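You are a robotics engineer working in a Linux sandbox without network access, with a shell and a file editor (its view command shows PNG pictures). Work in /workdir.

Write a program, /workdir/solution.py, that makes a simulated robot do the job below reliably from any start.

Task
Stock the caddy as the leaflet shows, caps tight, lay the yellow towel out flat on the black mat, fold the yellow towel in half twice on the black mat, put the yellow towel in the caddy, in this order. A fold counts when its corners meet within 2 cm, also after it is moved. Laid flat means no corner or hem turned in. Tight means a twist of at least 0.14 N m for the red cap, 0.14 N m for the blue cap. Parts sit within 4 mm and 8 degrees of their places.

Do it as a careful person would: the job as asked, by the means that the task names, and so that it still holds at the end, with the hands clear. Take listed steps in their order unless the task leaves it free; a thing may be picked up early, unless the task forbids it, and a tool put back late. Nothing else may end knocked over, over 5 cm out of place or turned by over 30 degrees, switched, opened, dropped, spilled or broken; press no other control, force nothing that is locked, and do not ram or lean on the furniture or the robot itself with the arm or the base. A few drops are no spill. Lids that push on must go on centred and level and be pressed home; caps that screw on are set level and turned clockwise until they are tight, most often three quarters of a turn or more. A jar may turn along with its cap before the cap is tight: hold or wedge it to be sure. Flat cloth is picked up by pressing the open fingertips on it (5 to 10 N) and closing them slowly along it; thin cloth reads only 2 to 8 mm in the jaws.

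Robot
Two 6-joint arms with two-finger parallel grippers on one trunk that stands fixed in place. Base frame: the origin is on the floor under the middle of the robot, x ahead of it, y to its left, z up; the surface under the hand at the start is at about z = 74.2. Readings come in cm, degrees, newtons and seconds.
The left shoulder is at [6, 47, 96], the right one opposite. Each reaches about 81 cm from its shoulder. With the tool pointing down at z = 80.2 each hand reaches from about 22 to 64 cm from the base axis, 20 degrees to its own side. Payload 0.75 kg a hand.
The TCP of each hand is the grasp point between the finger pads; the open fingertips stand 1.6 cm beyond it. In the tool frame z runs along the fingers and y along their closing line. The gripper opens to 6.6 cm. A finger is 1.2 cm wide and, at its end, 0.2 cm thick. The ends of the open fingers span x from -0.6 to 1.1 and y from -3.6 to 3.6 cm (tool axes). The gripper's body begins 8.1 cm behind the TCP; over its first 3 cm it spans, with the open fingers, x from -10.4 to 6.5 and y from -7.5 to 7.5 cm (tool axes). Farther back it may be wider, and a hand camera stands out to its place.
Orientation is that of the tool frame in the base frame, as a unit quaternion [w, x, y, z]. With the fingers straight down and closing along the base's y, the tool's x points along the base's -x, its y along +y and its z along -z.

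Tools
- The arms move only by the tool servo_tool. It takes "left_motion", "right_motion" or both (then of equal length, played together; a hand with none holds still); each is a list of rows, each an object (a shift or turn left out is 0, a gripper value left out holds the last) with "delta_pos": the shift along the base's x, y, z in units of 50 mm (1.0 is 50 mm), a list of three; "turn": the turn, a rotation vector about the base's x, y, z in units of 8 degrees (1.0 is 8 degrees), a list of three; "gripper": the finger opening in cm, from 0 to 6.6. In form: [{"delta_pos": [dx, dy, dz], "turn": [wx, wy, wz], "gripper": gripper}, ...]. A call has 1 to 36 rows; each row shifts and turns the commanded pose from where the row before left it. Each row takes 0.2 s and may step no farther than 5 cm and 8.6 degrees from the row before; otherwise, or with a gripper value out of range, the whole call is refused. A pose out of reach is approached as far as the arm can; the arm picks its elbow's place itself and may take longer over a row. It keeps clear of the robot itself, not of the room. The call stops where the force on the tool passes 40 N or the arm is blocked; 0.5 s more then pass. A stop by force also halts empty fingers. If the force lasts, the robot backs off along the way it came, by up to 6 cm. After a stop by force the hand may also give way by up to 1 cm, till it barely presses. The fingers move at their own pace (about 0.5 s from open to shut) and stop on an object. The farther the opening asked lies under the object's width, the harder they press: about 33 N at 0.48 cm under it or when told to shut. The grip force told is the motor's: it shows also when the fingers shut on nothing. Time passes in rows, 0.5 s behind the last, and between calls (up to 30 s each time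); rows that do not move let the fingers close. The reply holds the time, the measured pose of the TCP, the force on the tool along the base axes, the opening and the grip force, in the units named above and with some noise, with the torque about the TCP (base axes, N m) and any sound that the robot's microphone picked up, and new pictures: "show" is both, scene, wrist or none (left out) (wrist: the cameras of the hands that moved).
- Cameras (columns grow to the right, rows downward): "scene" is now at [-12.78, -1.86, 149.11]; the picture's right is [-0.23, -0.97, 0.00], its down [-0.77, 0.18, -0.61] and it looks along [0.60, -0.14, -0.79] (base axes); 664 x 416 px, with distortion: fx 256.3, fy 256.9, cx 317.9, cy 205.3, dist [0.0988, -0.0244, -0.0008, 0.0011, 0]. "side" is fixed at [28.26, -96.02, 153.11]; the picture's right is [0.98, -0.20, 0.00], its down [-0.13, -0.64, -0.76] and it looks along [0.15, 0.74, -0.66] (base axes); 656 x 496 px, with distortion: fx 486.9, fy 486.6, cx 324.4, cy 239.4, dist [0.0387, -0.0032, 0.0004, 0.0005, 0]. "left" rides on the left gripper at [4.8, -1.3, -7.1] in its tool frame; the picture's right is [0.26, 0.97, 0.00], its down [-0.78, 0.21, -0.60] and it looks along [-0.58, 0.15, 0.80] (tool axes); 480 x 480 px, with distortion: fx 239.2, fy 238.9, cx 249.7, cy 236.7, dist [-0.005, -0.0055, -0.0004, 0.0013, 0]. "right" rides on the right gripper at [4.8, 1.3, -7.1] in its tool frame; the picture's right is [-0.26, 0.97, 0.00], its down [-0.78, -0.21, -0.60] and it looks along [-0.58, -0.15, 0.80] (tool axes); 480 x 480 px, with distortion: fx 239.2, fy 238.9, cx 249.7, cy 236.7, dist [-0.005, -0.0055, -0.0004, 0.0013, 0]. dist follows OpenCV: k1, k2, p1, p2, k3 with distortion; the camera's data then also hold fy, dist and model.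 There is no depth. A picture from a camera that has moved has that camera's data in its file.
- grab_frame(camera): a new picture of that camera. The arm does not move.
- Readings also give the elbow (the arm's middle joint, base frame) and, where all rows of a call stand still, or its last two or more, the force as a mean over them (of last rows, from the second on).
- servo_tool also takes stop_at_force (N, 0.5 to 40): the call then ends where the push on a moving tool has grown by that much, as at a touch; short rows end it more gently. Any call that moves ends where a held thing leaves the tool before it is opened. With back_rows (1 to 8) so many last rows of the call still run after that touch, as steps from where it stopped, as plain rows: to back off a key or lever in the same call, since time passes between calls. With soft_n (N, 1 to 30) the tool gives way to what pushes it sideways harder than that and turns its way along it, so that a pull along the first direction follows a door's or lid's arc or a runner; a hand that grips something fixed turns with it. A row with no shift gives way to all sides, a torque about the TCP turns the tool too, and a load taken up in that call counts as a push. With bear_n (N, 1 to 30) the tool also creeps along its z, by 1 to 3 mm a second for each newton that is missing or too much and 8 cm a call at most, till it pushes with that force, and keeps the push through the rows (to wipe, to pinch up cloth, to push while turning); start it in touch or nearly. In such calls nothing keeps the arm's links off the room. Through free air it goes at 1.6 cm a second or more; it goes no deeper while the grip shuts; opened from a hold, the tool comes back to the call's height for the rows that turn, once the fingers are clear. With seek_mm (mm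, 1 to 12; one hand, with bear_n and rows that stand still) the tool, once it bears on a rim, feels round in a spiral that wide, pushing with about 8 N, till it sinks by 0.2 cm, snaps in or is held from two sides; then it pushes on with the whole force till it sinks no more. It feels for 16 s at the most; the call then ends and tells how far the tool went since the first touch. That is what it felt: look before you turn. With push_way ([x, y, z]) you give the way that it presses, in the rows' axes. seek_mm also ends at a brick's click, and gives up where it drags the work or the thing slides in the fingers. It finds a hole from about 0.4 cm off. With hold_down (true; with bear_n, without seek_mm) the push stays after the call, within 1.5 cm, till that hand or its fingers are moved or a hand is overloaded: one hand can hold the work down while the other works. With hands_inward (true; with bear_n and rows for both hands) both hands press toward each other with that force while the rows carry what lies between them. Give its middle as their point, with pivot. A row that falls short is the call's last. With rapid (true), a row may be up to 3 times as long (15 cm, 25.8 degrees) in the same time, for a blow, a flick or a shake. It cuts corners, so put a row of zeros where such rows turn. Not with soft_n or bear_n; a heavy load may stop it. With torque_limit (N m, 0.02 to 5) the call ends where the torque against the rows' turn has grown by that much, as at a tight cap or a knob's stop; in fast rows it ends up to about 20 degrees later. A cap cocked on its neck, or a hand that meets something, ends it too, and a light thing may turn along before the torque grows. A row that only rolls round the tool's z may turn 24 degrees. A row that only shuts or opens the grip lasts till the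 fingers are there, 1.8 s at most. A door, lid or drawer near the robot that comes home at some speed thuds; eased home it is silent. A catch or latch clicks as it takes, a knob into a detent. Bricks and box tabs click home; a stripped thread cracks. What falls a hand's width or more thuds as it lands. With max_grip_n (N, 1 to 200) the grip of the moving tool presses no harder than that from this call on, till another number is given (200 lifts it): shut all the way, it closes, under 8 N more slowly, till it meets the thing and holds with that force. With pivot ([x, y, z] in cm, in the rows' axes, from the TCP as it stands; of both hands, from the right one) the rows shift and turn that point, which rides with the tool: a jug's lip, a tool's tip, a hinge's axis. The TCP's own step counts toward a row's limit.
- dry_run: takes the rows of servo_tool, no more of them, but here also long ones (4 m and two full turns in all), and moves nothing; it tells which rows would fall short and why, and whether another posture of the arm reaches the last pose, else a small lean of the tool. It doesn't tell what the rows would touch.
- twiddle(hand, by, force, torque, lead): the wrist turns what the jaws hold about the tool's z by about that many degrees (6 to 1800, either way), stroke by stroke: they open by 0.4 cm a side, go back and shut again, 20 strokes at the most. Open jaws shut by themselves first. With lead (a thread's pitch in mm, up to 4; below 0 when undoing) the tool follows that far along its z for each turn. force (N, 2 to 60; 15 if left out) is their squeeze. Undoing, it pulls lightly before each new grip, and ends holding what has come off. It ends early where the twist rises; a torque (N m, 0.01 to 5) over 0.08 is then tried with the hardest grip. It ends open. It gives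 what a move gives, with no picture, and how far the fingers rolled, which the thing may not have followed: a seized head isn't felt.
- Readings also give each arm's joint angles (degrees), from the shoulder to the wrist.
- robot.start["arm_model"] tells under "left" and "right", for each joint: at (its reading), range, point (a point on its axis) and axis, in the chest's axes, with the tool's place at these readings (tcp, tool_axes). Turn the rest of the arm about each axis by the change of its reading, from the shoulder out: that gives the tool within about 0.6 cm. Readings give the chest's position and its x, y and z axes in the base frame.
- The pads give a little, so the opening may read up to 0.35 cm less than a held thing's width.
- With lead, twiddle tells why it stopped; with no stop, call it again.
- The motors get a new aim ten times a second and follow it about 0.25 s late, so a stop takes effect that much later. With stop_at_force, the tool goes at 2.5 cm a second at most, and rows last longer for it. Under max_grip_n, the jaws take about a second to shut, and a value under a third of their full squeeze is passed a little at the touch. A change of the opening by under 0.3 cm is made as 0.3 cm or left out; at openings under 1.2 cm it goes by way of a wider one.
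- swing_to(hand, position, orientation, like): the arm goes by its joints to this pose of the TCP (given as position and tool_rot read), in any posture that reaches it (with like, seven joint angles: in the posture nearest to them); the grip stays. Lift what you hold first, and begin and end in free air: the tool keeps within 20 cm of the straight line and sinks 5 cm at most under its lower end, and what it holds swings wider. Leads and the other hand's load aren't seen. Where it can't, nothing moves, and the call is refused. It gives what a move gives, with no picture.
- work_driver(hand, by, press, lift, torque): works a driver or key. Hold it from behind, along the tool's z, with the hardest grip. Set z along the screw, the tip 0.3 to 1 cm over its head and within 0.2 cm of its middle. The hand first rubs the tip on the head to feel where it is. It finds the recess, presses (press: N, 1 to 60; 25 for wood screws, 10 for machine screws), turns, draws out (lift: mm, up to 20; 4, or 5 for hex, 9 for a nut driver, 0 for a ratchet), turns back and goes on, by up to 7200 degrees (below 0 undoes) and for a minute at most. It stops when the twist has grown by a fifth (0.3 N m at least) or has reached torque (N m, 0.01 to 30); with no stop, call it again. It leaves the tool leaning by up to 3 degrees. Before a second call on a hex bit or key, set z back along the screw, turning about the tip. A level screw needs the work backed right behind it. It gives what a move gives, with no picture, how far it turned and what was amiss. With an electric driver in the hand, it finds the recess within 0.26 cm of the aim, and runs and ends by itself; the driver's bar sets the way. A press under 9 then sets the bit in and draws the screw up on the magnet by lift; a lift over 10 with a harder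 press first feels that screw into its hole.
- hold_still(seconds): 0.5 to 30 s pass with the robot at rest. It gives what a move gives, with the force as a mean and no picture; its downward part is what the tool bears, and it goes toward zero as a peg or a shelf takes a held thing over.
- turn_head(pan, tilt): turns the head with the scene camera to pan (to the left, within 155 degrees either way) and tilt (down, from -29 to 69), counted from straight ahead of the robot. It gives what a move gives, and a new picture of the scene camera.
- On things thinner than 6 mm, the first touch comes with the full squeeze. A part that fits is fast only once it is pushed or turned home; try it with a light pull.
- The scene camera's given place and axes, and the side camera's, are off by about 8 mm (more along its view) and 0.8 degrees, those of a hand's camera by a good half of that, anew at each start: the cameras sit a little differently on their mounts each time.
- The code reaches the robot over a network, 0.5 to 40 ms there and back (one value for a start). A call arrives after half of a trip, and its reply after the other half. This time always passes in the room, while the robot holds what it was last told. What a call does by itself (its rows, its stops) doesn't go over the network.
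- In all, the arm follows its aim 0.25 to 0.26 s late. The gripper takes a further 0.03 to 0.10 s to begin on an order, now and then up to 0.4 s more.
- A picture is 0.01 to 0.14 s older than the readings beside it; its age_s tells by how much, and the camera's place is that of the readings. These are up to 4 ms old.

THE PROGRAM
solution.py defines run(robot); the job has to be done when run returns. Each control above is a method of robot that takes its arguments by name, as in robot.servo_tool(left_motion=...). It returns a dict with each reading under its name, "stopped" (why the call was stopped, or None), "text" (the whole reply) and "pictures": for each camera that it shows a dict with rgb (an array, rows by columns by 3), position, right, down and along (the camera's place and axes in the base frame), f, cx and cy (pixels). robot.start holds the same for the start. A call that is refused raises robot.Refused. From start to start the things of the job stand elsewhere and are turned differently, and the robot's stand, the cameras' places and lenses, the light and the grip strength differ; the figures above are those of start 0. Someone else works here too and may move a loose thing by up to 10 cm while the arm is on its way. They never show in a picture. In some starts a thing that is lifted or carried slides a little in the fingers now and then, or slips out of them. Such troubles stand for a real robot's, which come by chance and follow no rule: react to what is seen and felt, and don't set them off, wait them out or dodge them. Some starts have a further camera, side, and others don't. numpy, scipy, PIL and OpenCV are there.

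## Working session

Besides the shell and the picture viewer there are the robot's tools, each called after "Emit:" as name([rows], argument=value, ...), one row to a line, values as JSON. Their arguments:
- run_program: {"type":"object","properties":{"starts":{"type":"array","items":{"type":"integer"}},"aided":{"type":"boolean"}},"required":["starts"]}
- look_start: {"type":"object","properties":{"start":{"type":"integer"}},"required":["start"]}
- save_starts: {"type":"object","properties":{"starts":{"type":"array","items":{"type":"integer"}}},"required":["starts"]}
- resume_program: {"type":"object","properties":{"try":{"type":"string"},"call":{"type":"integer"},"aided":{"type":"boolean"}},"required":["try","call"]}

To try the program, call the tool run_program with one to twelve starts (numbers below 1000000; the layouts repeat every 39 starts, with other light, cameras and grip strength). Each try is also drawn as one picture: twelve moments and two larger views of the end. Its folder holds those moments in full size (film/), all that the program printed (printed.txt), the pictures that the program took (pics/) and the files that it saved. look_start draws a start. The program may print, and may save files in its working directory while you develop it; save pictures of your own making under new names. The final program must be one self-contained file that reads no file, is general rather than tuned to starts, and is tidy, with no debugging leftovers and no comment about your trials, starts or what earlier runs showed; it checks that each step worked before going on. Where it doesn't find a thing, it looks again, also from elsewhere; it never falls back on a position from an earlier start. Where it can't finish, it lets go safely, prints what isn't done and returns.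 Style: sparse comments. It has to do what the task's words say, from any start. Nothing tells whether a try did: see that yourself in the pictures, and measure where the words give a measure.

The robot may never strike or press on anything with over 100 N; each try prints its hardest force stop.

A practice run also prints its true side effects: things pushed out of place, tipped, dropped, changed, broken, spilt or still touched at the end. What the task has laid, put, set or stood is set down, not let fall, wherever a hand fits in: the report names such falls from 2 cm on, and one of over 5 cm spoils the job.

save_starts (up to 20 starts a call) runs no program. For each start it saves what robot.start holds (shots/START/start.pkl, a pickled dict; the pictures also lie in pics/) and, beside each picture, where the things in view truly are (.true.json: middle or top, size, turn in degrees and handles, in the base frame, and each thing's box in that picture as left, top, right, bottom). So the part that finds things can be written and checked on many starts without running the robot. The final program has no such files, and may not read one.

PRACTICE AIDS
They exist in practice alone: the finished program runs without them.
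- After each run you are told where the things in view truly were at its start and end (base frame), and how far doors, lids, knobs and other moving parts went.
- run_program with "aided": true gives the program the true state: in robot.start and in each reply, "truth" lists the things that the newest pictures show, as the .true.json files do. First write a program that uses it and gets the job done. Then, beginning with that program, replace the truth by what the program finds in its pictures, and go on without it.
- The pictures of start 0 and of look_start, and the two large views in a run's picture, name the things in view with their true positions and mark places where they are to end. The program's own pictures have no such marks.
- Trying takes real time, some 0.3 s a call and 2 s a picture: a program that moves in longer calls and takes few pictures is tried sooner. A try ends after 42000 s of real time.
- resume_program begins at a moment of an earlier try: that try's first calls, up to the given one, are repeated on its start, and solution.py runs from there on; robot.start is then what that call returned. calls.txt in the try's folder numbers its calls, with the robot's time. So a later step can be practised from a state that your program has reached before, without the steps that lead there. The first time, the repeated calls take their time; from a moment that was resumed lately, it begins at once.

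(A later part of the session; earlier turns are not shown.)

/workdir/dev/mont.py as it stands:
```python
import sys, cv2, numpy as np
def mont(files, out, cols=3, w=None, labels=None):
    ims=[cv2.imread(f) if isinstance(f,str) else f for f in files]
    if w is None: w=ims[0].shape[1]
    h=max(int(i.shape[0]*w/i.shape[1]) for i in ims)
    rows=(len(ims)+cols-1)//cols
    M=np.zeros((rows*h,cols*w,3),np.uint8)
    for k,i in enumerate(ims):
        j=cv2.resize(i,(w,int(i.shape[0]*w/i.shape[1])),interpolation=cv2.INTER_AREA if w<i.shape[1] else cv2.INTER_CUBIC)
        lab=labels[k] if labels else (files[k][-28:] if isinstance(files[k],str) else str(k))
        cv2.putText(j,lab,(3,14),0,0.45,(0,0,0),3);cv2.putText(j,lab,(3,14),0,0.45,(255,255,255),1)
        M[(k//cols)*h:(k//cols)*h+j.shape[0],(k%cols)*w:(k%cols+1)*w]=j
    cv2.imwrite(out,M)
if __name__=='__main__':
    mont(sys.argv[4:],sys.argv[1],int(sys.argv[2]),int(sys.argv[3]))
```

```bash
cd /workdir && cat src/50_cloth.py; cat dev/lib.py dev/sv.py dev/ed.py
```

```text
# ---------------------------------------------------------------- the towel

TOWEL = 32.0
CLOTH = MAT_TOP + 0.2
TABLETOP = Chart((16, -72), (76, 58), 0.25)


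class Shape:
    """The towel's outline, seen from above."""

    def __init__(self, chart, contour):
        self.cell = chart.cell
        self.rim = np.column_stack([chart.low + contour[:, 0, ::-1] * chart.cell, np.full(len(contour), CLOTH)])
        self.inside = chart.xy[cv2.drawContours(np.zeros(chart.xy.shape[:2], np.uint8), [contour], 0, 1, -1) > 0]
        self.area = len(self.inside) * chart.cell ** 2

    def around(self, point, radius=3.5):
        """The bearing into the cloth from a point of its rim, and the angle that it fills there."""
        near = self.inside[np.linalg.norm(self.inside - point[:2], axis=1) < radius]
        return bearing(near.mean(0) - point[:2]), 360 * len(near) * self.cell ** 2 / (math.pi * radius ** 2)

    def nearest(self, point):
        return self.rim[np.linalg.norm(self.rim - point, axis=1).argmin()]

    def tip(self, way, near=None, within=4.0):
        """The point of the rim that lies farthest back against the bearing `way`."""
        depth = self.rim @ heading(way)
        if near is not None:
            depth = depth + 3 * np.maximum(np.linalg.norm(self.rim - near, axis=1) - within, 0)
        return self.rim[depth.argmin()]

    def corners(self):
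        """Near right, far right, far left and near left, and the bearing of the sides that run ahead."""
        ahead = wrap(cv2.minAreaRect(self.rim[:, :2].astype(np.float32))[2], 90)
        return [self.tip(ahead + 45 + 90 * k) for k in range(4)], ahead

    def stray(self, corners):
        """How far the rim strays from the quadrilateral."""
        polygon = np.array(corners, np.float32)[:, :2].copy()
        return max(abs(cv2.pointPolygonTest(polygon, (float(x), float(y)), True)) for x, y, _ in self.rim)


def spot_towel(view, chart=TABLETOP):
    hue = chart.lay(view, view.share["yellow"], CLOTH) > 0.5
    if hue.sum() * chart.cell ** 2 < 3:
        return None
    paint = chart.lay(view, view.field["yellow"], CLOTH)
    mask = (hue & (paint > 0.3 * np.median(paint[hue]))).astype(np.uint8)
    return Shape(chart, max(cv2.findContours(mask, cv2.RETR_EXTERNAL, cv2.CHAIN_APPROX_NONE)[0], key=cv2.contourArea))


class Hold:
    """A pinch by a corner or an edge; `way` is the bearing from that point of the rim into the cloth."""

    def __init__(self, point, way, corner=True, inset=None, yaw=None, opening=4.0):
        self.point, self.way, self.corner, self.opening = point, way, corner, opening
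        self.inset = (2.2 if corner else 1.3) * heading(way) if inset is None else inset
        self.yaw = way if yaw is None else yaw

    def standing(self, arm):
        return arm.standing(at_height(self.point + self.inset, MAT_TOP), self.yaw)

    def pose(self, arm):
        pose = self.standing(arm)[0]
        if pose is None:
            raise Failure(f"the {arm.name} hand can't reach the towel")
        return pose

    def find(self, view, within=3.5):
        shape = spot_towel(view, Chart(self.point - 9, self.point + 9, 0.1))
        point = shape and (shape.tip(self.way, self.point, within) if self.corner else shape.nearest(self.point))
        if shape is None or span(point, self.point) > within + 2:
            raise Failure("the towel is not where it was")
        note("find", point - self.point, wrap(shape.around(point)[0] - self.way), shape.around(point)[1])  #dbg
        self.point = point


def fingertips(arm):
    return arm.pose.at(TIP)


class Folder:
    def __init__(self, rig, mat, bay):
        self.rig, self.mat, self.bay = rig, mat, bay
        self.near = mat.p[0] - MAT_SIZE[0] / 2
        self.held = {}

    def survey(self):
        shape = self.rig.search(spot_towel, "towel")
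        report("survey", shape)  #dbg
        return shape

    def glance(self):
        shape = spot_towel(self.rig.overview())
        if shape is None:
            raise Failure("the towel is not in sight")
        report("glance", shape)  #dbg
        return shape

    def pinch(self, holds):
        rig = self.rig
        rig.travel({arm: hold.pose(arm).raised(7) for arm, hold in holds.items()}, 88, grip=WIDE_OPEN)
        for arm, hold in holds.items():
            hold.find(rig.look(arm))
        goals, opening = {arm: hold.pose(arm) for arm, hold in holds.items()}, next(iter(holds.values())).opening
        rig.steer({arm: goal.raised(3) for arm, goal in goals.items()}, grip=opening, step=2.0)
        rig.descend(goals, 1.4, 0.5)
        note("at", *(arm.pose.to(goal)[:3] for arm, goal in goals.items()), *(hold.standing(arm)[1] for arm, hold in holds.items()))  #dbg
        rows = [{"delta_pos": [0, 0, 0]}] * 5 + [{"delta_pos": [0, 0, -0.002], "gripper": float(width)}
                                                 for width in [*np.arange(opening - 0.4, 1.25, -0.4), 0]]
        t0 = LOG[-1]["reply"].get("clock")  #dbg
        rig.play({arm: rows + [{"gripper": 0}] for arm in holds}, bear_n=6, push_way=DOWN, max_grip_n=200)
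        note("shut", LOG[-1]["reply"]["clock"] - t0, *(arm.pose.to(goal)[:3] for arm, goal in goals.items()), *(arm.width for arm in holds), LOG[-1]["reply"]["stopped"])  #dbg
        for arm, hold in holds.items():
            hold.inset = at_height(fingertips(arm) - hold.point, 0)
            self.held[arm] = fingertips(arm), wrap(bearing(arm.pose.R[:, 1]) - 90 - arm.outward(hold.point))
            snap(rig, arm, "shut")  #dbg
        self.lead({arm: [(self.held[arm][0] + 3 * UP, None)] for arm in holds}, 1.5)
        for arm in holds: snap(rig, arm, "lifted")  #dbg

    def lead(self, ways, step=3.0):
        """Leads the fingertips that hold the towel along straight legs, given as (point, yaw)."""
        paths = {arm: [] for arm in ways}
        for stops in zip(*ways.values()):
            excess = sum(heading(arm.outward(point)) * max(norm(point - arm.shoulder) - FULL_REACH, 0)
                         for arm, (point, _) in zip(ways, stops))
            stops = [(point - excess, yaw) for point, yaw in stops]
            count = max(1, *(math.ceil(norm(point - self.held[arm][0]) / step) for arm, (point, _) in zip(ways, stops)))
            for arm, (point, yaw) in zip(ways, stops):
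                start, was = self.held[arm]
                turn = was if yaw is None else np.clip(wrap(yaw - arm.outward(point)), -125, 125)
                paths[arm] += [arm.facing(start + (point - start) * k, 4, was + (turn - was) * k, TIP)
                               for k in np.arange(1, count + 1) / count]
                self.held[arm] = point, turn
        self.rig.move(paths, step=4.9)
        note("led", *(fingertips(arm) for arm in ways), *(arm.width for arm in self.held))  #dbg
        if any(arm.width < 0.06 for arm in self.held):
            raise Failure("the towel is not in the fingers")

    def release(self, *arms, at=None, rise=0.4):
        rig = self.rig
        goals = {arm: arm.facing(at_height((at or {}).get(arm, self.held[arm][0]), MAT_TOP + rise), 4, self.held[arm][1], TIP)
                 for arm in arms}
        rig.descend(goals, 0.8, 0.0)
        if at:
            rig.settle(goals, 0.3, 2)
        for arm in arms: snap(rig, arm, "down")  #dbg
        if at and OPT["iron"]:  #dbg
            rig.play({arm: [{"delta_pos": [0, 0, 0]}] * 3 + [{"delta_pos": [0, 0, -0.002], "gripper": w} for w in (1.3, 1.7, 2.1, 2.5, 3.0, 3.0)] for arm in arms}, bear_n=2, push_way=DOWN)  #dbg
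        rig.jaws(arms, 3.0)
        note("open", *(fingertips(arm) - goal.at(TIP) for arm, goal in goals.items()))  #dbg
        for arm in arms:
            del self.held[arm]
        rig.move({arm: [arm.facing(fingertips(arm) + 7 * UP, 4, wrap(bearing(goal.R[:, 1]) - 90 - arm.outward(goal.p)), TIP)]
                  for arm, goal in goals.items()}, step=2.0)
        for arm in arms: snap(rig, arm, "freed")  #dbg

    def drop(self):
        """After a failure: whatever is still held is lowered onto the table and let go."""
        for arm in self.held:
            self.held[arm] = fingertips(arm), self.held[arm][1]
        for arm in [arm for arm in self.held if arm.width < 0.06]:
            del self.held[arm]
        if self.held:
            spots = {arm: vec(np.clip(point[0], self.near + 12, self.near + 24), arm.side * np.clip(arm.side * point[1], 4, 24), CLOTH + 3)
                     for arm, (point, _) in self.held.items()}
            self.rig.travel({arm: arm.facing(spot, 4, self.held[arm][1], TIP) for arm, spot in spots.items()}, 84)
            self.held = {arm: (spot, self.held[arm][1]) for arm, spot in spots.items()}
            self.release(*self.held)
        self.rig.jaws(self.rig.arms, 3.0)

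    def trail(self, arm):
        """Hangs the towel from one hand and draws it out across the table, so that a corner trails."""
        point, x = self.held[arm][0], self.near + 14
        start = vec(x, -14 * arm.side, CLOTH + 47)
        self.lead({arm: [(0.75 * at_height(point, CLOTH + 26) + 0.25 * at_height(start, CLOTH + 26), None),
                         (start, -70 * arm.side), (start, None)]}, 4.5)
        snap(self.rig, None, "hang")  #dbg
        self.lead({arm: [(vec(x, 8 * arm.side, CLOTH + 32), None), (vec(x, 31 * arm.side, CLOTH + 11), -70 * arm.side)]})
        shape = self.glance()
        tail = shape.tip(90 * arm.side)
        return shape, Hold(tail, shape.around(tail)[0])

    def beside(self, arm, shape, tail):
        """A hold on one of the edges that meet at the tail."""
        count, options = len(shape.rim), []
        for step in (1, -1):
            rim = shape.rim[(np.linalg.norm(shape.rim - tail.point, axis=1).argmin() + step * np.arange(count)) % count]
            rim = rim[:(np.linalg.norm(rim - tail.point, axis=1) > 9.5).argmax() + 1]
            bend = abs(np.cross(unit(rim[-1] - rim[0]), rim - rim[0])[:, 2]).max()
            hold = Hold(rim[-1], shape.around(rim[-1])[0], corner=False)
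            options.append((hold.standing(arm)[1] + 25 * bend, step, hold))
            note("beside", rim[-1], bend, options[-1][0])  #dbg
        return min(options)[2]

    def lay(self, start, way, apart, depth, end=2.0):
        """Both hands hang the towel over `start` and lay it down, going along the bearing `way`."""
        ahead, across = heading(way), heading(wrap(way, 180) + 90)
        legs = [(0, depth + 6), (0, depth + 6), (0, depth + 2), (0.3, depth - 4), (0.85, 3 + end), (1, end)]
        ways = {}
        for arm in self.rig.arms:
            base, yaw = at_height(start, CLOTH) + across * arm.side * apart / 2, bearing(-across * arm.side) + OPT["yaw"] * arm.side
            first = 0.7 * at_height(self.held[arm][0], CLOTH + 18) + 0.3 * (base + 18 * UP)
            ways[arm] = [(first, None)] + [(base + ahead * share * (depth + 4) + height * UP, yaw) for share, height in legs]
        self.lead({arm: way[:3] for arm, way in ways.items()}, 4.0)
        snap(self.rig, None, "hang")  #dbg
        self.lead({arm: way[3:] for arm, way in ways.items()})
        return {arm: way[-1][0] for arm, way in ways.items()}

    def apart(self):
        return norm(self.held[self.rig.left][0] - self.held[self.rig.right][0])

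    def lay_away(self, apart):
        self.lay(vec(self.near + 3, -3, 0), 0, apart, TOWEL - 3)
        self.release(*self.rig.arms)

    def spread(self, shape):
        """Gets two neighbouring corners into the hands, and lays the towel open by them."""
        rig, options = self.rig, []
        for point in shape.rim[::4]:
            way, angle = shape.around(point)
            if angle < 150:
                arm = min(rig.arms, key=lambda one: span(point, one.shoulder))
                cost = angle + 6 * max(span(point, arm.shoulder) - 58, 0) + 60 * sum(span(point, p) < 3 for p in self.tried)
                options.append((cost - 4 * span(point, shape.inside.mean(0)), len(options), arm, Hold(point, way)))
        arm, hold = min(options)[2:]
        self.tried.append(hold.point)
        self.pinch({arm: hold})
        for swaps_left in (2, 1, 0):
            other = rig.arms[arm is rig.left]
            shape, tail = self.trail(arm)
            note("kite", norm(fingertips(arm) - tail.point), tail.point, tail.way, shape.around(tail.point)[1])  #dbg
            if norm(fingertips(arm) - tail.point) > 1.15 * TOWEL or not swaps_left:
                break
            self.lead({arm: [(vec(self.near + 14, 26 * arm.side, CLOTH + 2), None)]})
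            self.release(arm)
            rig.park(arm)
            self.pinch({other: tail})
            arm = other
        self.pinch({other: self.beside(other, shape, tail)})
        way = -15 * other.side
        self.lay(vec(self.near + 3, 9 * other.side, 0), way, self.apart(), 0.82 * TOWEL, 3.0)
        self.release(other)
        rig.park(other)
        shape = self.glance()
        corner = shape.tip(way)
        hold = Hold(corner, shape.around(corner)[0])
        note("second", corner, hold.way, shape.around(corner)[1], norm(corner - fingertips(arm)))  #dbg
        self.pinch({other: hold})
        self.lay_away(np.clip(self.apart(), 24, TOWEL - 3))

    def near_holds(self, corners, ahead):
        if OPT["hem"]:  #dbg
            return {arm: Hold(corner, ahead - 45 * arm.side, inset=1.7 * heading(ahead) + 1.3 * heading(ahead - 90 * arm.side), yaw=ahead - 90 * arm.side, opening=3.0) for arm, corner in zip(self.rig.arms, (corners[3], corners[0]))}  #dbg
        return {arm: Hold(corner, ahead - 45 * arm.side, inset=1.9 * heading(ahead - 45 * arm.side), opening=3.2)
                for arm, corner in zip(self.rig.arms, (corners[3], corners[0]))}

    def flatten(self):
        """Gives the corners and the bearing of the towel, once it lies flat on the mat."""
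        self.tried = []
        for _ in range(OPT["rounds"]):
            try:
                shape = self.survey()
                corners, ahead = shape.corners()
                sides = [span(corners[k - 1], corners[k]) for k in range(4)]
                diagonals = [span(corners[k], corners[k + 2]) / math.sqrt(2) for k in (0, 1)]
                angles = [shape.around(corner)[1] for corner in corners]
                on_mat = all((abs(self.mat.local(corner)[:2]) < vec(*MAT_SIZE) / 2).all() for corner in corners)
                note("state", shape.area, ahead, vec(*sides), vec(*diagonals), vec(*angles), shape.stray(corners), on_mat)  #dbg
                flat = min(sides + diagonals) > max(TOWEL - 4, max(sides + diagonals) - 2.5) and shape.stray(corners) < 1.3 and max(angles) < 120
                if flat and on_mat and abs(ahead) < 12 and corners[3][1] < 6:
                    return corners, ahead
                holds = self.near_holds(corners, ahead)
                if sides[0] < TOWEL - 8 or shape.area < 0.65 * TOWEL ** 2 or any(hold.standing(arm)[1] > 60 for arm, hold in holds.items()):
                    self.spread(shape)
                    continue
                self.pinch(holds)
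                if sides[0] < TOWEL - 4 or max(angles[0], angles[3]) > 122:
                    self.lay_away(self.apart())
                else:
                    y = np.clip(-13, self.mat.p[1] - 3.5, self.mat.p[1] + 4)
                    ends = self.lay(vec(self.near + TOWEL + 4.7, y, 0), 180, self.apart() - 0.3, TOWEL - 3)
                    self.release(*self.rig.arms, at=ends)
            except Failure as failure:
                note("FAIL", failure)  #dbg
                self.drop()
        raise Failure("the towel doesn't come to lie flat")

    def fold(self, holds, marks, way, length, draw):
        """Folds the held edge over onto `marks`, after drawing the towel back by `draw`."""
        ahead = heading(way)
        self.pinch(holds)
        starts = {arm: at_height(hold.point + hold.inset, CLOTH) for arm, hold in holds.items()}
        legs = [(3.8 - draw, 10), (length / 2 - draw - 3.5, length / 2 - 4), (length - draw - 9.5, 6)]
        self.lead({arm: [(start + along * ahead + height * UP, holds[arm].yaw) for along, height in legs]
                   for arm, start in starts.items()}, 2.0)
        ends = {}
        for arm, mark in marks.items():
            mark.point = mark.point - draw * ahead
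            mark.find(self.rig.look(arm), 3.0)
            inset = holds[arm].inset
            ends[arm] = mark.point + inset - 2 * (inset @ ahead) * ahead
        self.lead({arm: [(at_height(end, CLOTH + 2), holds[arm].yaw)] for arm, end in ends.items()}, 1.5)
        self.release(*holds, at=ends, rise=0.6)

    def fold_twice(self, corners, ahead):
        left, right = self.rig.arms
        marks = {left: Hold(corners[2], ahead - 135), right: Hold(corners[1], ahead + 135)}
        self.fold(self.near_holds(corners, ahead), marks, ahead, span(corners[0], corners[1]), 12.0)
        corners, ahead = self.survey().corners()
        note("half", vec(*(span(corners[k - 1], corners[k]) for k in range(4))), ahead)  #dbg
        start, end = (corners[2] + corners[3]) / 2, (corners[0] + corners[1]) / 2
        hold = Hold(start, ahead - 90, False, OPT["in2"] * heading(ahead - 90), ahead, 4.0)
        self.fold({right: hold}, {right: Hold(end, ahead + 90, False)}, ahead - 90, span(start, end), 0.0)
        corners, ahead = self.survey().corners()
        note("quarter", vec(*(span(corners[k - 1], corners[k]) for k in range(4))), ahead)  #dbg
        return corners, ahead

    def stow(self, corners, ahead):
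        arm, side = self.rig.right, OPT["side"]
        edge = (corners[2] + corners[3]) / 2 if side > 0 else (corners[0] + corners[1]) / 2
        hold = Hold(edge, ahead - 90 * side, False, 1.8 * heading(ahead - 90 * side), ahead, 5.0)
        self.pinch({arm: hold})
        floor, across = at_height(self.bay, CADDY_FLOOR), vec(0, side, 0)
        self.lead({arm: [(at_height(edge - 4 * across, CLOTH + 13), None), (at_height(edge - 8 * across, CLOTH + 21), None),
                         (floor - 8 * across + 21 * UP, 0), (floor - 8.5 * across + 16 * UP, 0)]})
        snap(self.rig, None, "hang")  #dbg
        self.lead({arm: [(floor - 3 * across + 12 * UP, 0), (floor + 5 * across + 4 * UP, 0), (floor + 6.5 * across + 2.5 * UP, 0)]}, 1.5)
        self.release(arm, rise=1.0)
        self.survey()


import sys, glob, pickle, json, os
sys.path.insert(0,'/workdir/dev')
from mont import mont
for _f in sorted(glob.glob('/workdir/src/[1-8]*.py')):
    exec(compile(open(_f).read(),_f,'exec'))
np.set_printoptions(suppress=True,precision=2,linewidth=200)
def rawpose(p): return Pose(np.array(p['position'],float),Rotation.from_matrix(np.column_stack([p['right'],p['down'],p['along']])).as_matrix())
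def rawview(p): return View(p,rawpose(p),colour_cast(p['rgb']))
def shot(s): return pickle.load(open(f'/workdir/shots/{s}/start.pkl','rb'))
def truths(s,c='scene'): return {t['name']:t for t in json.load(open(f'/workdir/shots/{s}/pics/000_{c}.true.json'))['things']}
def show(v): return np.ascontiguousarray(np.clip(v.rgb[...,::-1],0,255).astype(np.uint8))
def dots(im,px,col=(0,255,255),r=1):
    for a in np.asarray(px).reshape(-1,2):
        if abs(a).max()<5000: cv2.circle(im,(int(a[0]*16),int(a[1]*16)),r*12,col,-1,cv2.LINE_AA,4)
    return im
_run_=None
def run(robot): pass
exec(compile(open('/workdir/dev/foot.py').read(),'foot','exec'))
ECHO=True
class Replay:
    Refused=RuntimeError
    def __init__(self,name,quiet=True):
        global ECHO
        self.dir=f'/workdir/runs/{name}'; self.log=pickle.load(open(self.dir+'/log.pkl','rb')); self.n=0
        self.files={}
        for c in('left','right','scene','side'):
            ns=[n for n,e in enumerate(self.log) if c in e['reply']['pictures']]; fs=sorted(glob.glob(f'{self.dir}/pics/*_{c}.png'),key=lambda f:int(os.path.basename(f).split('_')[0]))
            assert len(ns)==len(fs),(c,len(ns),len(fs))
            for n,f in zip(ns,fs): self.files[n,c]=f
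        self.start=self.reply(0); TRUTH.clear(); LOG.append({})
        self.rig=Rig(self); ECHO=not quiet
        f=self.dir+'/cal.pkl'
        if os.path.exists(f):
            d=pickle.load(open(f,'rb')); self.mat=Pose(*d['mat']); self.rig.scene_error,self.rig.scene_cast=d['scene']
            for a in self.rig.arms: a.offsets,m,a.cast=d[a.name]; a.mount=Pose(*m)
        else:
            self.mat=self.rig.calibrate(); d={'mat':tuple(self.mat),'scene':(self.rig.scene_error,self.rig.scene_cast)}
            for a in self.rig.arms: d[a.name]=(a.offsets,tuple(a.mount),a.cast)
            pickle.dump(d,open(f,'wb'))
        ECHO=True
    def reply(self,n):
        r=dict(self.log[n]['reply']); r['pictures']={c:{**p,'rgb':np.ascontiguousarray(cv2.imread(self.files[n,c])[...,::-1])} for c,p in r['pictures'].items()}
        for t in r.get('truth') or []: TRUTH[t['name']]=t
        return r
    def __getattr__(self,name):
        def call(**k):
            self.n+=1; LOG.append({}); return self.reply(self.n)
        return call
    def seek(self,n):
        """state just before call n"""
        k=n-1
        while 'left_position' not in self.log[k]['reply']: k-=1
        self.rig.note(self.log[k]['reply']); self.n=n-1
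        for e in self.log[:n]:
            for t in e['reply'].get('truth') or []: TRUTH[t['name']]=t
    def view(self,n):
        self.seek(n); c=next(iter(self.log[n]['reply']['pictures']))
        return self.rig.overview() if c=='scene' else self.rig.look(getattr(self.rig,c))
    def grabs(self,cam=None): return [n for n,e in enumerate(self.log) if e['call']=='grab_frame' and cam in(None,e['args']['camera'])]
def draw(v,edges,col=(0,255,255),im=None):
    im=show(v) if im is None else im
    for e in edges: dots(im,e[2],col)
    return im
# usage: sv.py run tags starts... : scene pictures (rectified) at notes with these tags
exec(open('/workdir/dev/lib.py').read())
run,tags=sys.argv[1],sys.argv[2].split(',')
ims=[];lab=[]
ch=Chart((18,-45),(74,45),0.3)
def load(r,n,c):
    return r.view(n)
rows=[]
for s in sys.argv[3:]:
    try: r=Replay(f'{run}_start{s}')
    except Exception as e: print(s,e); continue
    for l in open(r.dir+'/notes.txt'):
        w=l.split()
        if len(w)>1 and w[1][1:] in tags and w[1][0]=='@':
            n=int(w[0])
            if (n,'scene') not in r.files: continue
            v=r.view(n)
            im=np.dstack([ch.lay(v,v.rgb[...,k],CLOTH) for k in(2,1,0)])[::-1,::-1]
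            ims.append(np.clip(im,0,255).astype(np.uint8)); lab.append(f'{s}:{n} {w[1][1:4]}')
mont(ims,'v/a.png',int(os.environ.get('C',7)),int(os.environ.get('W',240)),lab)
def sub(f,a,b,new):
    s=open(f).read(); i=s.index(a); j=s.index(b,i) if b else len(s); open(f,'w').write(s[:i]+new+s[j:])
def rep(f,a,b):
    s=open(f).read(); assert a in s,a; open(f,'w').write(s.replace(a,b))
B,V,G,P,C,M=['/workdir/src/'+n+'.py' for n in('10_base','20_vision','30_rig','40_parts','50_cloth','90_main')]
```

```bash
cd /workdir && for s in 4 6 1 10; do echo == $s; grep -E "twist|regrip|capped| on |FAIL" runs/010_start$s/notes.txt | head -48 | cut -c1-170; done
```

```text
== 4
131 on [0.17 0.08 -0.71] true [0.00 0.10 7.90] yaw cap 146.0 bottle -44.0 tilt 1.0
133 twist 150 6 0.07 0 0 10 4.05 
139 regrip [-0.06 0.13 0.11] 4.41 true [0.00 0.10 7.80] yaw cap -3.0 bottle -48.0 tilt 0.0
140 twist 50 15 0.00 -15 -2 17 4.08 
141 twist 50 15 0.05 -13 -2 15 4.05 
142 twist 50 15 0.10 -14 -4 17 4.05 
143 twist 50 15 0.11 -7 -1 17 4.05 
144 twist 50 15 0.26 -2 -1 18 4.05 
145 twist 50 15 0.12 -4 -2 18 4.05 
152 regrip [-0.24 0.14 0.34] 4.15 true [0.00 0.00 7.60] yaw cap 57.0 bottle -59.0 tilt 0.0
153 twist 50 15 0.11 -14 -2 16 4.08 
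154 twist 50 15 0.14 -13 -3 16 4.05 
155 twist 50 15 0.28 -6 -2 19 4.05 
156 twist 33 15 0.29 -15 -4 17 4.05 
159 capped [-0.01 -0.05 4.01] [-0.01 0.02] 1.00 true [0.00 0.00 7.50] [0.13 0.01 -3.25] yaw cap -123.0 bottle -112.0 tilt 0.0
194 on [0.21 -0.05 -0.82] true [0.20 0.10 8.00] yaw cap -131.0 bottle 159.0 tilt 2.0
196 twist 150 6 0.12 1 1 9 4.08 
201 regrip [-0.11 0.15 0.10] 4.40 true [0.10 0.00 7.90] yaw cap 80.0 bottle 153.0 tilt 1.0
202 twist 50 15 0.03 -11 1 17 4.08 
203 twist 50 15 0.06 -14 1 15 4.05 
204 twist 50 15 0.05 -14 2 16 4.05 
205 twist 50 15 0.22 -15 1 18 4.05 
206 twist 50 15 0.30 -2 0 18 4.05 
207 twist 33 15 0.23 -1 -1 18 4.05 
212 regrip [-0.29 0.30 0.37] 4.20 true [0.00 0.10 7.50] yaw cap 160.0 bottle 142.0 tilt 1.0
213 twist 33 15 0.01 -12 0 16 4.08 
214 twist 33 15 0.00 -14 0 16 4.08 
215 twist 33 15 0.08 -17 0 16 4.05 
216 twist 33 15 0.19 -16 0 18 4.05 
217 twist 33 15 0.12 -17 2 17 4.05 
218 twist 33 15 0.16 -12 1 16 4.05 
219 twist 33 15 0.16 -7 0 18 4.05 
220 twist 33 15 0.24 -3 0 19 4.05 
221 twist 33 15 0.18 -3 -1 18 4.05 
227 regrip [-0.31 0.21 0.22] 3.93 true [0.00 0.10 7.40] yaw cap -136.0 bottle 131.0 tilt 1.0
228 twist 33 15 0.13 -5 -2 19 4.02 
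229 twist 33 15 0.13 -11 -6 15 2.34 
230 twist 33 15 -0.04 -4 0 -2 0.00 stopped in row 4 (right hand): the held thing left
238 regrip [0.05 0.23 0.11] 3.18 true [-0.40 0.10 7.30] yaw cap -153.0 bottle 125.0 tilt 6.0
238 FAIL the blue cap is not in the fingers
241 EXC Traceback (most recent call last):   File "solution.py", line 1283, in run     _run(_Tap(robot))     ~~~~^^^^^^^^^^^^^   File "solution.py", line 1233, in run    
== 6
129 on [0.12 0.08 -0.45] true [0.00 0.00 7.90] yaw cap -149.0 bottle -62.0 tilt 1.0
131 twist 150 6 0.11 -1 -3 9 4.10 
139 regrip [-0.64 0.26 -0.03] 4.43 true [0.00 0.00 7.90] yaw cap 62.0 bottle -70.0 tilt 1.0
140 twist 50 15 0.11 -11 -2 15 4.08 
141 twist 50 15 0.27 -10 -2 16 4.08 
142 twist 50 15 0.26 2 -2 19 4.08 
143 twist 50 15 0.17 4 -1 18 4.08 
144 twist 50 15 0.28 2 -2 16 4.08 
145 twist 33 15 0.18 0 -1 18 4.08 
152 regrip [-0.26 0.10 0.44] 4.27 true [0.10 0.00 7.70] yaw cap 150.0 bottle -123.0 tilt 1.0
153 twist 33 15 0.00 -13 -2 15 4.08 
154 twist 33 15 0.38 -12 -4 17 4.08 
157 capped [0.00 0.13 4.10] [-0.00 -0.01] 0.95 true [0.00 0.00 7.60] [0.13 0.01 -3.25] yaw cap 81.0 bottle -137.0 tilt 0.0
191 on [0.12 0.02 -0.57] true [0.00 0.00 7.90] yaw cap -173.0 bottle -163.0 tilt 0.0
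193 twist 150 6 0.09 1 0 10 4.10 
201 regrip [-0.52 0.32 0.05] 4.49 true [0.00 0.00 7.80] yaw cap 36.0 bottle -172.0 tilt 0.0
202 twist 50 15 -0.01 -11 0 15 4.08 
203 twist 50 15 0.18 -11 1 14 4.08 
204 twist 50 15 0.21 -1 -2 16 4.08 
205 twist 50 15 0.20 1 -2 19 4.08 
206 twist 50 15 0.29 0 -2 17 4.08 
207 twist 33 15 0.19 -4 -2 18 4.08 
213 regrip [0.14 -0.15 -0.01] 3.82 true [-0.10 0.10 7.60] yaw cap 112.0 bottle 163.0 tilt 2.0
214 twist 33 15 0.26 -10 -3 17 3.15 
215 twist 33 15 -0.05 9 -3 0 0.00 stopped in row 5 (right hand): the held thing left
223 regrip [0.01 0.18 0.06] 2.80 true [-0.50 -0.10 7.60] yaw cap 92.0 bottle 166.0 tilt 6.0
223 FAIL the blue cap is not in the fingers
226 EXC Traceback (most recent call last):   File "solution.py", line 1283, in run     _run(_Tap(robot))     ~~~~^^^^^^^^^^^^^   File "solution.py", line 1233, in run    
== 1
134 on [0.29 -0.02 0.15] true [0.30 0.00 8.60] yaw cap -40.0 bottle 145.0 tilt 0.0
137 twist 150 6 0.08 -12 -2 7 4.07 
143 regrip [-0.08 0.14 0.06] 4.33 true [0.00 0.00 7.80] yaw cap 171.0 bottle 142.0 tilt 1.0
144 twist 50 15 -0.01 -12 -2 16 4.11 
145 twist 50 15 0.10 -8 -2 18 4.11 
146 twist 50 15 0.11 -5 -2 16 4.11 
147 twist 50 15 0.14 -2 -2 18 4.11 
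148 twist 50 15 0.30 -4 -3 18 4.11 
149 twist 33 15 0.31 -2 -1 17 4.11 
152 capped [0.00 -0.03 4.06] [0.01 -0.00] 0.97 true [0.00 0.00 7.60] [0.13 0.01 -3.25] yaw cap -121.0 bottle 127.0 tilt 0.0
186 on [0.14 -0.01 -0.54] true [0.00 0.10 7.90] yaw cap -108.0 bottle 165.0 tilt 1.0
188 twist 150 6 0.07 4 0 10 4.03 
193 regrip [-0.10 0.19 0.11] 4.34 true [0.00 0.00 7.90] yaw cap 103.0 bottle 159.0 tilt 0.0
194 twist 50 15 0.03 -15 0 15 4.11 
195 twist 50 15 0.04 -14 1 17 4.11 
196 twist 50 15 0.12 -14 0 17 4.07 
197 twist 50 15 0.14 -9 0 18 4.07 
198 twist 50 15 0.31 -5 -1 19 4.07 
199 twist 33 15 0.28 -8 0 17 4.07 
202 capped [-0.03 -0.09 4.09] [0.01 0.00] 1.00 true [0.00 0.00 7.60] [0.23 -0.11 -3.25] yaw cap 174.0 bottle 144.0 tilt 0.0
268 FAIL stopped in row 2 (right hand): the held thing left the tool; the commanded pose is now the measured one
== 10
130 on [0.18 -0.07 -0.73] true [0.00 0.10 7.90] yaw cap -69.0 bottle 162.0 tilt 1.0
132 twist 150 6 0.13 0 1 11 4.07 
139 regrip [-0.15 0.13 0.03] 4.35 true [0.00 0.00 7.80] yaw cap 142.0 bottle 157.0 tilt 0.0
140 twist 50 15 0.02 -9 -1 16 4.07 
141 twist 50 15 0.05 -10 -1 16 4.07 
142 twist 50 15 0.04 -9 -2 15 4.07 
143 twist 50 15 0.22 -8 -3 19 4.07 
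144 twist 50 15 0.43 -3 -2 18 4.07 
145 twist 33 15 0.40 -7 -3 19 4.07 
148 capped [-0.03 -0.11 4.11] [-0.00 0.00] 0.98 true [0.00 0.00 7.60] [0.23 0.01 -3.25] yaw cap -138.0 bottle 128.0 tilt 0.0
182 on [0.13 -0.03 -0.63] true [0.10 0.10 8.00] yaw cap 59.0 bottle -24.0 tilt 1.0
184 twist 150 6 0.07 6 0 9 4.11 
190 regrip [-0.28 0.22 0.01] 4.33 true [0.00 0.00 7.80] yaw cap -90.0 bottle -32.0 tilt 0.0
191 twist 50 15 0.01 -6 0 16 4.07 
192 twist 50 15 0.00 -4 0 17 4.07 
193 twist 50 15 0.01 1 0 15 4.07 
194 twist 50 15 0.44 -5 -1 19 4.07 
195 twist 33 15 0.46 3 -2 18 4.07 
198 capped [0.04 -0.16 4.11] [-0.01 -0.00] 1.00 true [0.00 0.00 7.70] [0.23 -0.01 -3.25] yaw cap 39.0 bottle -71.0 tilt 0.0
```

```bash
cd /workdir && cat dev/mont.py; grep -vE "twist|regrip" runs/010_start10/notes.txt | sed -n '55,200p' | cut -c1-260
```

```text
import sys, cv2, numpy as np
def mont(files, out, cols=3, w=None, labels=None):
    ims=[cv2.imread(f) if isinstance(f,str) else f for f in files]
    if w is None: w=ims[0].shape[1]
    h=max(int(i.shape[0]*w/i.shape[1]) for i in ims)
    rows=(len(ims)+cols-1)//cols
    M=np.zeros((rows*h,cols*w,3),np.uint8)
    for k,i in enumerate(ims):
        j=cv2.resize(i,(w,int(i.shape[0]*w/i.shape[1])),interpolation=cv2.INTER_AREA if w<i.shape[1] else cv2.INTER_CUBIC)
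        lab=labels[k] if labels else (files[k][-28:] if isinstance(files[k],str) else str(k))
        cv2.putText(j,lab,(3,14),0,0.45,(0,0,0),3);cv2.putText(j,lab,(3,14),0,0.45,(255,255,255),1)
        M[(k//cols)*h:(k//cols)*h+j.shape[0],(k%cols)*w:(k%cols+1)*w]=j
    cv2.imwrite(out,M)
if __name__=='__main__':
    mont(sys.argv[4:],sys.argv[1],int(sys.argv[2]),int(sys.argv[3]))
124 hand right red cap 4.07 [-0.03 -0.04 1.80] [0.73 2.53] 0.95 0.95 err [0.29 -0.35 -0.07]
124 mouth [-0.09 0.02 0.05] 0.74
125 down 2.60 [-0.01 0.29 2.28]
126 down 1.40 [0.04 0.10 1.82]
127 down 0.40 [-0.01 -0.09 0.34]
128 down -0.60 [0.02 -0.10 -0.52]
130 hand right red cap 4.07 [-0.03 -0.04 1.79] [0.48 0.98] 0.95 0.95 err [0.34 -0.36 -0.00]
130 on [0.18 -0.07 -0.73] true [0.00 0.10 7.90] yaw cap -69.0 bottle 162.0 tilt 1.0
148 capped [-0.03 -0.11 4.11] [-0.00 0.00] 0.98 true [0.00 0.00 7.60] [0.23 0.01 -3.25] yaw cap -138.0 bottle 128.0 tilt 0.0
151 above left blue cap coarse [-0.21 -0.13 0.16] 1.00 err [0.91 -0.37 -0.16] 1.00
153 hover [0.89 -0.34 -0.09] 0.97
155 grasp [0.04 0.00 0.04 -0.22 -0.08 -0.03]
158 hand left blue cap 4.07 [-0.21 0.02 1.77] [0.06 -0.90] 0.97 0.97 err [0.93 -0.39 -0.08]
160 hand left blue cap 4.07 [-0.18 0.02 1.72] [-0.17 1.45] 0.98 0.98 err [0.62 -0.23 -0.10]
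162 put [-0.07 -0.01 -0.04]
167 above right blue cap coarse [-0.27 0.13 -0.21] 1.00 err [0.64 -0.19 0.01] 0.97
169 hover [0.69 -0.17 0.05] 1.00
171 grasp [0.07 -0.02 0.09 -0.27 0.03 -0.05]
174 hand right blue cap 4.11 [-0.06 -0.03 1.69] [0.26 2.34] 1.00 1.00 err [0.57 -0.15 0.07]
176 hand right blue cap 4.11 [-0.10 -0.05 1.80] [0.36 -1.25] 0.93 0.93 err [0.20 -0.38 -0.14]
176 mouth [0.09 0.05 -0.04] 0.84
177 down 2.60 [0.13 0.21 2.78]
178 down 1.40 [-0.01 -0.00 1.33]
179 down 0.40 [-0.08 -0.01 0.38]
180 down -0.60 [0.07 -0.01 -0.58]
182 hand right blue cap 4.11 [-0.12 -0.04 1.80] [0.14 0.42] 0.95 0.95 err [0.22 -0.42 -0.12]
182 on [0.13 -0.03 -0.63] true [0.10 0.10 8.00] yaw cap 59.0 bottle -24.0 tilt 1.0
198 capped [0.04 -0.16 4.11] [-0.01 -0.00] 1.00 true [0.00 0.00 7.70] [0.23 -0.01 -3.25] yaw cap 39.0 bottle -71.0 tilt 0.0
200 @survey 236.19 open 0.2 top 79.8 own [[50.7,27.7,74.1],[54.9,18.0,74.1],[56.7,20.4,75.0],[50.5,41.0,74.1]]
200 state 236.19 -45.00 [4.78 22.02 15.95 19.46] [14.17 17.52] [143.82 114.59 103.48 136.22] 1.98 False
202 find [0.40 -0.20 0.00] 7.22 97.29
205 at [0.09 0.02 -0.47] 0.00
206 shut 3.60 [-0.06 0.22 0.03] 0.22 None
207 @shut left open 0.19 top 79.8 own [[50.7,27.7,74.1],[55.1,18.6,75.4],[56.9,20.5,74.9],[50.5,41.0,74.1]]
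208 led [55.64 19.93 74.81] 0.22
209 @lifted left open 0.19 top 79.9 own [[50.7,27.7,74.1],[54.7,19.0,76.1],[56.5,20.7,75.3],[50.5,41.0,74.1]]
210 led [38.38 -14.12 119.87] 0.18
211 @hang  open 0.14 top 120.9 own [[35.3,-16.7,91.5],[37.1,-12.0,119.7],[36.0,-10.9,91.8],[45.4,-17.6,78.5]]
212 led [37.81 30.87 84.91] 0.22
213 @glance 492.19 open 0.38 top 86.6 own [[33.7,12.1,74.3],[36.4,32.1,86.6],[38.8,9.2,74.4],[48.0,-8.2,75.3]]
213 kite 41.89 [47.50 -8.50 74.40] 92.79 122.19
213 beside [49.50 1.00 74.40] 1.70 81.69
213 beside [39.25 -3.25 74.40] 0.35 8.63
215 find [0.20 0.20 0.00] 0.57 179.14
218 at [0.13 -0.03 -0.44] 0.00
219 shut 8.20 [-0.24 -0.46 -0.42] 0.70 None
220 @shut right open 0.37 top 86.5 own [[33.7,12.1,74.3],[36.3,32.2,86.5],[38.9,9.2,74.4],[46.3,-8.2,74.7]]
221 led [40.00 -2.23 75.62] 0.22 0.22
222 @lifted right open 0.38 top 86.5 own [[33.7,12.1,74.3],[36.3,32.2,86.5],[38.9,9.2,74.4],[46.5,-8.2,74.5]]
223 led [22.61 7.15 105.99] [31.36 -24.81 105.90] 0.18 0.22
224 @hang  open 0.15 top 107.7 own [[24.0,-7.7,80.2],[21.7,8.3,107.7],[28.8,-15.8,88.7],[30.2,-27.4,97.0]]
225 led [51.34 15.24 76.51] [59.89 -17.31 76.51] 0.22 0.22
228 @down right open 0.55 top 78.3 own [[30.1,-5.8,74.3],[50.2,16.5,78.3],[41.5,-12.2,74.4],[54.6,-22.4,74.3]]
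229 open [0.46 -0.40 0.39]
231 @freed right open 0.56 top 78.3 own [[30.1,-5.8,74.3],[50.2,16.5,78.3],[41.5,-12.2,74.4],[54.6,-22.4,74.3]]
233 @glance 657.69 open 0.56 top 78.2 own [[30.1,-5.8,74.3],[50.3,16.5,78.2],[41.5,-12.2,74.4],[54.6,-22.4,74.3]]
233 second [30.75 -6.50 74.40] 14.45 112.25 29.97
235 find [0.00 0.40 0.00] -7.75 96.72
238 at [0.07 0.10 -0.40] 0.00
239 shut 8.10 [-0.44 0.44 -0.36] 0.59 None
240 @shut right open 0.52 top 78.2 own [[30.6,-5.7,75.1],[50.2,16.4,78.2],[41.4,-12.0,74.4],[54.5,-22.5,74.3]]
241 led [32.88 -6.48 75.89] 0.22 0.18
242 @lifted right open 0.53 top 78.1 own [[30.7,-6.5,76.6],[50.2,16.3,78.1],[41.4,-12.1,74.4],[54.5,-22.5,74.3]]
243 led [27.11 10.73 107.65] [26.88 -16.59 108.19] 0.18 0.18
244 @hang  open 0.13 top 109.4 own [[26.4,-18.2,109.0],[26.4,12.0,109.4],[28.1,-5.5,83.8],[27.8,-18.0,79.9]]
245 led [58.88 10.69 75.35] [58.85 -16.52 75.59] 0.18 0.18
247 @down left open 0.64 top 76.6 own [[59.1,-18.1,75.3],[58.7,12.1,76.1],[40.5,-2.7,74.3],[30.6,-16.8,74.4]]
248 @down right open 0.64 top 76.6 own [[59.1,-18.1,75.3],[58.7,12.2,76.0],[40.5,-2.7,74.3],[30.6,-16.8,74.4]]
249 open [0.35 -0.43 0.24] [-0.08 0.64 0.22]
251 @freed left open 0.68 top 76.6 own [[58.9,-17.5,75.9],[63.6,9.0,74.9],[40.5,-2.7,74.3],[30.6,-16.8,74.4]]
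252 @freed right open 0.68 top 76.6 own [[58.9,-17.5,75.9],[63.6,9.0,74.9],[40.5,-2.7,74.3],[30.6,-16.8,74.4]]
254 @survey 747.31 open 0.68 top 76.6 own [[58.9,-17.5,75.9],[63.6,9.0,74.9],[40.5,-2.7,74.3],[30.6,-16.8,74.4]]
254 state 747.31 0.00 [20.31 29.75 26.59 32.96] [30.16 24.79] [123.36 108.16 78.93 136.22] 2.82 True
256 find [-0.10 0.00 0.00] -1.68 101.21
259 at [0.06 0.05 -0.51] 0.00
260 shut 4.10 [-0.64 0.54 -0.32] 0.15 None
261 @shut right open 0.66 top 76.7 own [[59.1,-17.4,76.6],[63.6,9.0,74.8],[40.6,-2.7,74.3],[31.5,-17.0,75.3]]
262 led [32.59 -16.42 75.94] 0.15
263 @lifted right open 0.66 top 77.1 own [[59.1,-17.4,76.6],[63.6,9.0,74.9],[40.5,-2.7,74.3],[30.9,-17.5,76.8]]
264 led [38.16 13.97 120.01] 0.15
265 @hang  open 0.16 top 119.6 own [[28.7,16.9,89.8],[44.7,18.2,76.1],[30.2,16.2,90.6],[37.2,12.6,118.6]]
266 led [37.77 -30.95 84.91] 0.15
267 @glance 543.19 open 0.45 top 85.8 own [[35.0,-10.4,74.3],[41.4,10.0,74.3],[34.8,-10.3,74.3],[36.9,-32.4,85.8]]
267 kite 42.06 [42.50 9.50 74.40] -105.63 116.93
267 beside [34.75 4.00 74.40] 0.69 17.26
267 beside [48.25 1.75 74.40] 0.27 51.04
269 find [0.20 -0.20 0.00] -1.14 180.35
272 at [-0.06 -0.08 -0.56] 0.00
273 shut 3.80 [-0.05 0.09 -0.25] 0.22 None
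274 @shut left open 0.43 top 85.7 own [[35.0,-10.5,74.3],[40.2,9.3,74.3],[34.8,-10.3,74.3],[36.8,-32.5,85.7]]
275 led [35.28 3.43 75.14] 0.15 0.22
276 @lifted left open 0.44 top 85.7 own [[35.0,-10.5,74.3],[40.3,9.3,74.5],[34.7,-10.3,74.3],[36.8,-32.5,85.7]]
277 led [31.59 25.41 105.78] [22.33 -7.95 105.93] 0.15 0.22
278 @hang  open 0.15 top 106.8 own [[24.6,8.5,80.2],[34.7,26.8,98.6],[27.5,15.3,88.4],[21.4,-9.6,106.8]]
279 led [59.92 17.97 76.31] [50.93 -15.74 76.55] 0.15 0.22
282 @down left open 0.57 top 77.3 own [[30.4,7.6,74.4],[58.1,23.9,75.3],[40.3,12.0,74.4],[50.2,-17.2,77.3]]
283 open [0.10 -0.05 -0.10]
285 @freed left open 0.58 top 77.3 own [[30.4,7.6,74.5],[56.9,24.5,75.3],[40.2,12.0,74.4],[50.2,-17.2,77.3]]
287 @glance 675.19 open 0.58 top 77.3 own [[30.4,7.6,74.5],[56.9,24.5,75.3],[40.2,12.0,74.4],[50.2,-17.2,77.3]]
287 second [31.25 7.50 74.40] -14.09 114.59 30.51
289 find [0.00 -0.10 0.00] 1.38 98.03
292 at [-0.12 -0.08 -0.44] 0.00
293 shut 4.90 [-0.63 -0.02 -0.23] 0.26 None
294 @shut left open 0.52 top 77.3 own [[30.9,7.4,75.9],[55.8,24.6,75.3],[39.9,11.1,74.4],[50.1,-16.9,77.2]]
295 led [33.56 7.49 75.68] 0.15 0.26
296 @lifted left open 0.52 top 77.3 own [[30.5,8.0,77.3],[55.8,24.6,75.3],[39.8,11.2,74.4],[49.8,-16.5,77.2]]
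297 led [26.88 10.76 107.88] [26.79 -16.81 108.03] 0.15 0.22
298 @hang  open 0.13 top 109.7 own [[26.1,13.2,109.7],[25.3,13.3,80.5],[25.4,-16.6,79.2],[26.6,-18.4,108.9]]
299 led [59.19 10.53 75.75] [58.95 -16.52 75.61] 0.15 0.22
302 @down left open 0.82 top 76.6 own [[58.5,13.4,76.6],[32.6,14.7,74.3],[30.8,-17.8,74.3],[59.6,-18.5,75.5]]
303 @down right open 0.82 top 76.6 own [[58.5,13.4,76.6],[32.6,14.7,74.3],[30.8,-17.8,74.3],[59.6,-18.5,75.5]]
304 open [-0.07 -0.60 0.44] [0.82 -0.86 0.22]
306 @freed left open 0.89 top 76.8 own [[64.6,10.3,74.6],[32.8,14.6,74.3],[30.9,-17.8,74.3],[59.2,-19.2,75.6]]
307 @freed right open 0.89 top 76.8 own [[64.6,10.3,74.6],[32.8,14.6,74.3],[30.9,-17.8,74.3],[59.2,-19.2,75.6]]
309 @survey 985.62 open 0.89 top 76.8 own [[64.6,10.3,74.6],[32.8,14.6,74.3],[30.9,-17.8,74.3],[59.2,-19.2,75.6]]
309 state 985.62 -7.31 [31.85 28.54 29.12 32.35] [30.98 29.85] [114.59 103.48 114.59 119.85] 1.27 False
311 find [0.00 0.00 0.00] -4.89 95.70
312 find [0.20 -0.40 0.00] 3.75 97.66
315 at [0.09 0.03 -0.43] [-0.01 -0.02 -0.47] 0.00 0.00
316 shut 3.10 [-0.01 0.12 -0.22] [-0.46 -0.10 -0.34] 1.78 1.74 stopped in row 8 (left hand): the held thing left the tool; the commanded pose is now the measured one
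317 @shut left open 0.9 top 76.7 own [[64.1,10.6,74.8],[33.4,14.5,74.2],[31.9,-17.8,74.2],[59.2,-19.2,75.6]]
318 @shut right open 0.9 top 76.7 own [[64.1,10.6,74.8],[33.4,14.5,74.2],[31.9,-17.8,74.2],[59.2,-19.2,75.6]]
319 led [34.78 13.07 76.36] [33.10 -17.05 76.63] 1.66 1.70
320 @lifted left open 0.9 top 76.6 own [[64.0,10.8,74.8],[32.5,14.5,74.3],[31.2,-17.7,74.3],[59.1,-19.2,75.7]]
321 @lifted right open 0.9 top 76.6 own [[64.0,10.8,74.8],[32.5,14.5,74.3],[31.2,-17.7,74.3],[59.1,-19.2,75.7]]
322 led [61.05 2.21 107.49] [61.23 -25.76 107.82] 1.66 1.70
323 @hang  open 0.9 top 76.6 own [[64.0,10.8,74.8],[32.5,14.5,74.3],[31.2,-17.7,74.3],[59.1,-19.2,75.7]]
324 led [27.67 2.97 75.45] [27.79 -26.15 77.06] 1.66 1.70
328 @down left open 0.9 top 76.6 own [[64.0,10.8,74.8],[32.5,14.5,74.3],[31.2,-17.7,74.3],[59.1,-19.2,75.7]]
329 @down right open 0.9 top 76.6 own [[64.0,10.8,74.8],[32.5,14.5,74.3],[31.2,-17.7,74.3],[59.1,-19.2,75.7]]
330 open [0.13 -0.15 0.17] [0.04 -0.03 -0.06]
332 @freed left open 0.9 top 76.6 own [[64.0,10.8,74.8],[32.5,14.5,74.3],[31.2,-17.7,74.3],[59.1,-19.2,75.7]]
333 @freed right open 0.9 top 76.6 own [[64.0,10.8,74.8],[32.5,14.5,74.3],[31.2,-17.7,74.3],[59.1,-19.2,75.7]]
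335 @survey 1007.75 open 0.9 top 76.6 own [[64.0,10.8,74.8],[32.5,14.5,74.3],[31.2,-17.7,74.3],[59.1,-19.2,75.7]]
335 state 1007.75 -4.51 [31.81 28.29 29.81 32.25] [31.03 29.96] [117.51 102.90 109.91 121.02] 1.23 False
337 find [0.00 -0.10 0.00] -8.94 101.40
338 find [0.20 -0.30 0.00] 4.73 101.40
341 at [0.17 -0.06 -0.42] [0.13 0.24 -0.38] 0.00 0.00
342 shut 8.20 [-0.06 0.09 -0.24] [-0.21 0.09 -0.36] 0.55 0.37 None
343 @shut left open 0.9 top 76.4 own [[63.8,10.9,74.8],[33.0,14.5,74.3],[32.8,-17.8,74.2],[58.6,-19.4,76.0]]
344 @shut right open 0.9 top 76.4 own [[63.8,10.9,74.8],[33.0,14.5,74.3],[32.8,-17.8,74.2],[58.6,-19.4,76.0]]
345 led [34.29 12.93 75.70] [32.89 -17.01 75.97] 0.15 0.18
346 @lifted left open 0.9 top 76.6 own [[63.4,11.2,74.8],[32.4,13.9,74.5],[32.4,-18.1,75.6],[58.0,-19.4,76.4]]
347 @lifted right open 0.9 top 76.6 own [[63.4,11.2,74.8],[32.4,13.9,74.5],[32.4,-18.1,75.6],[58.0,-19.4,76.4]]
348 led [60.95 2.13 106.37] [60.99 -25.92 107.04] 0.11 0.18
349 @hang  open 0.14 top 107.5 own [[62.1,4.1,75.9],[60.2,2.3,104.5],[60.8,-26.8,106.4],[64.8,-27.4,77.5]]
```

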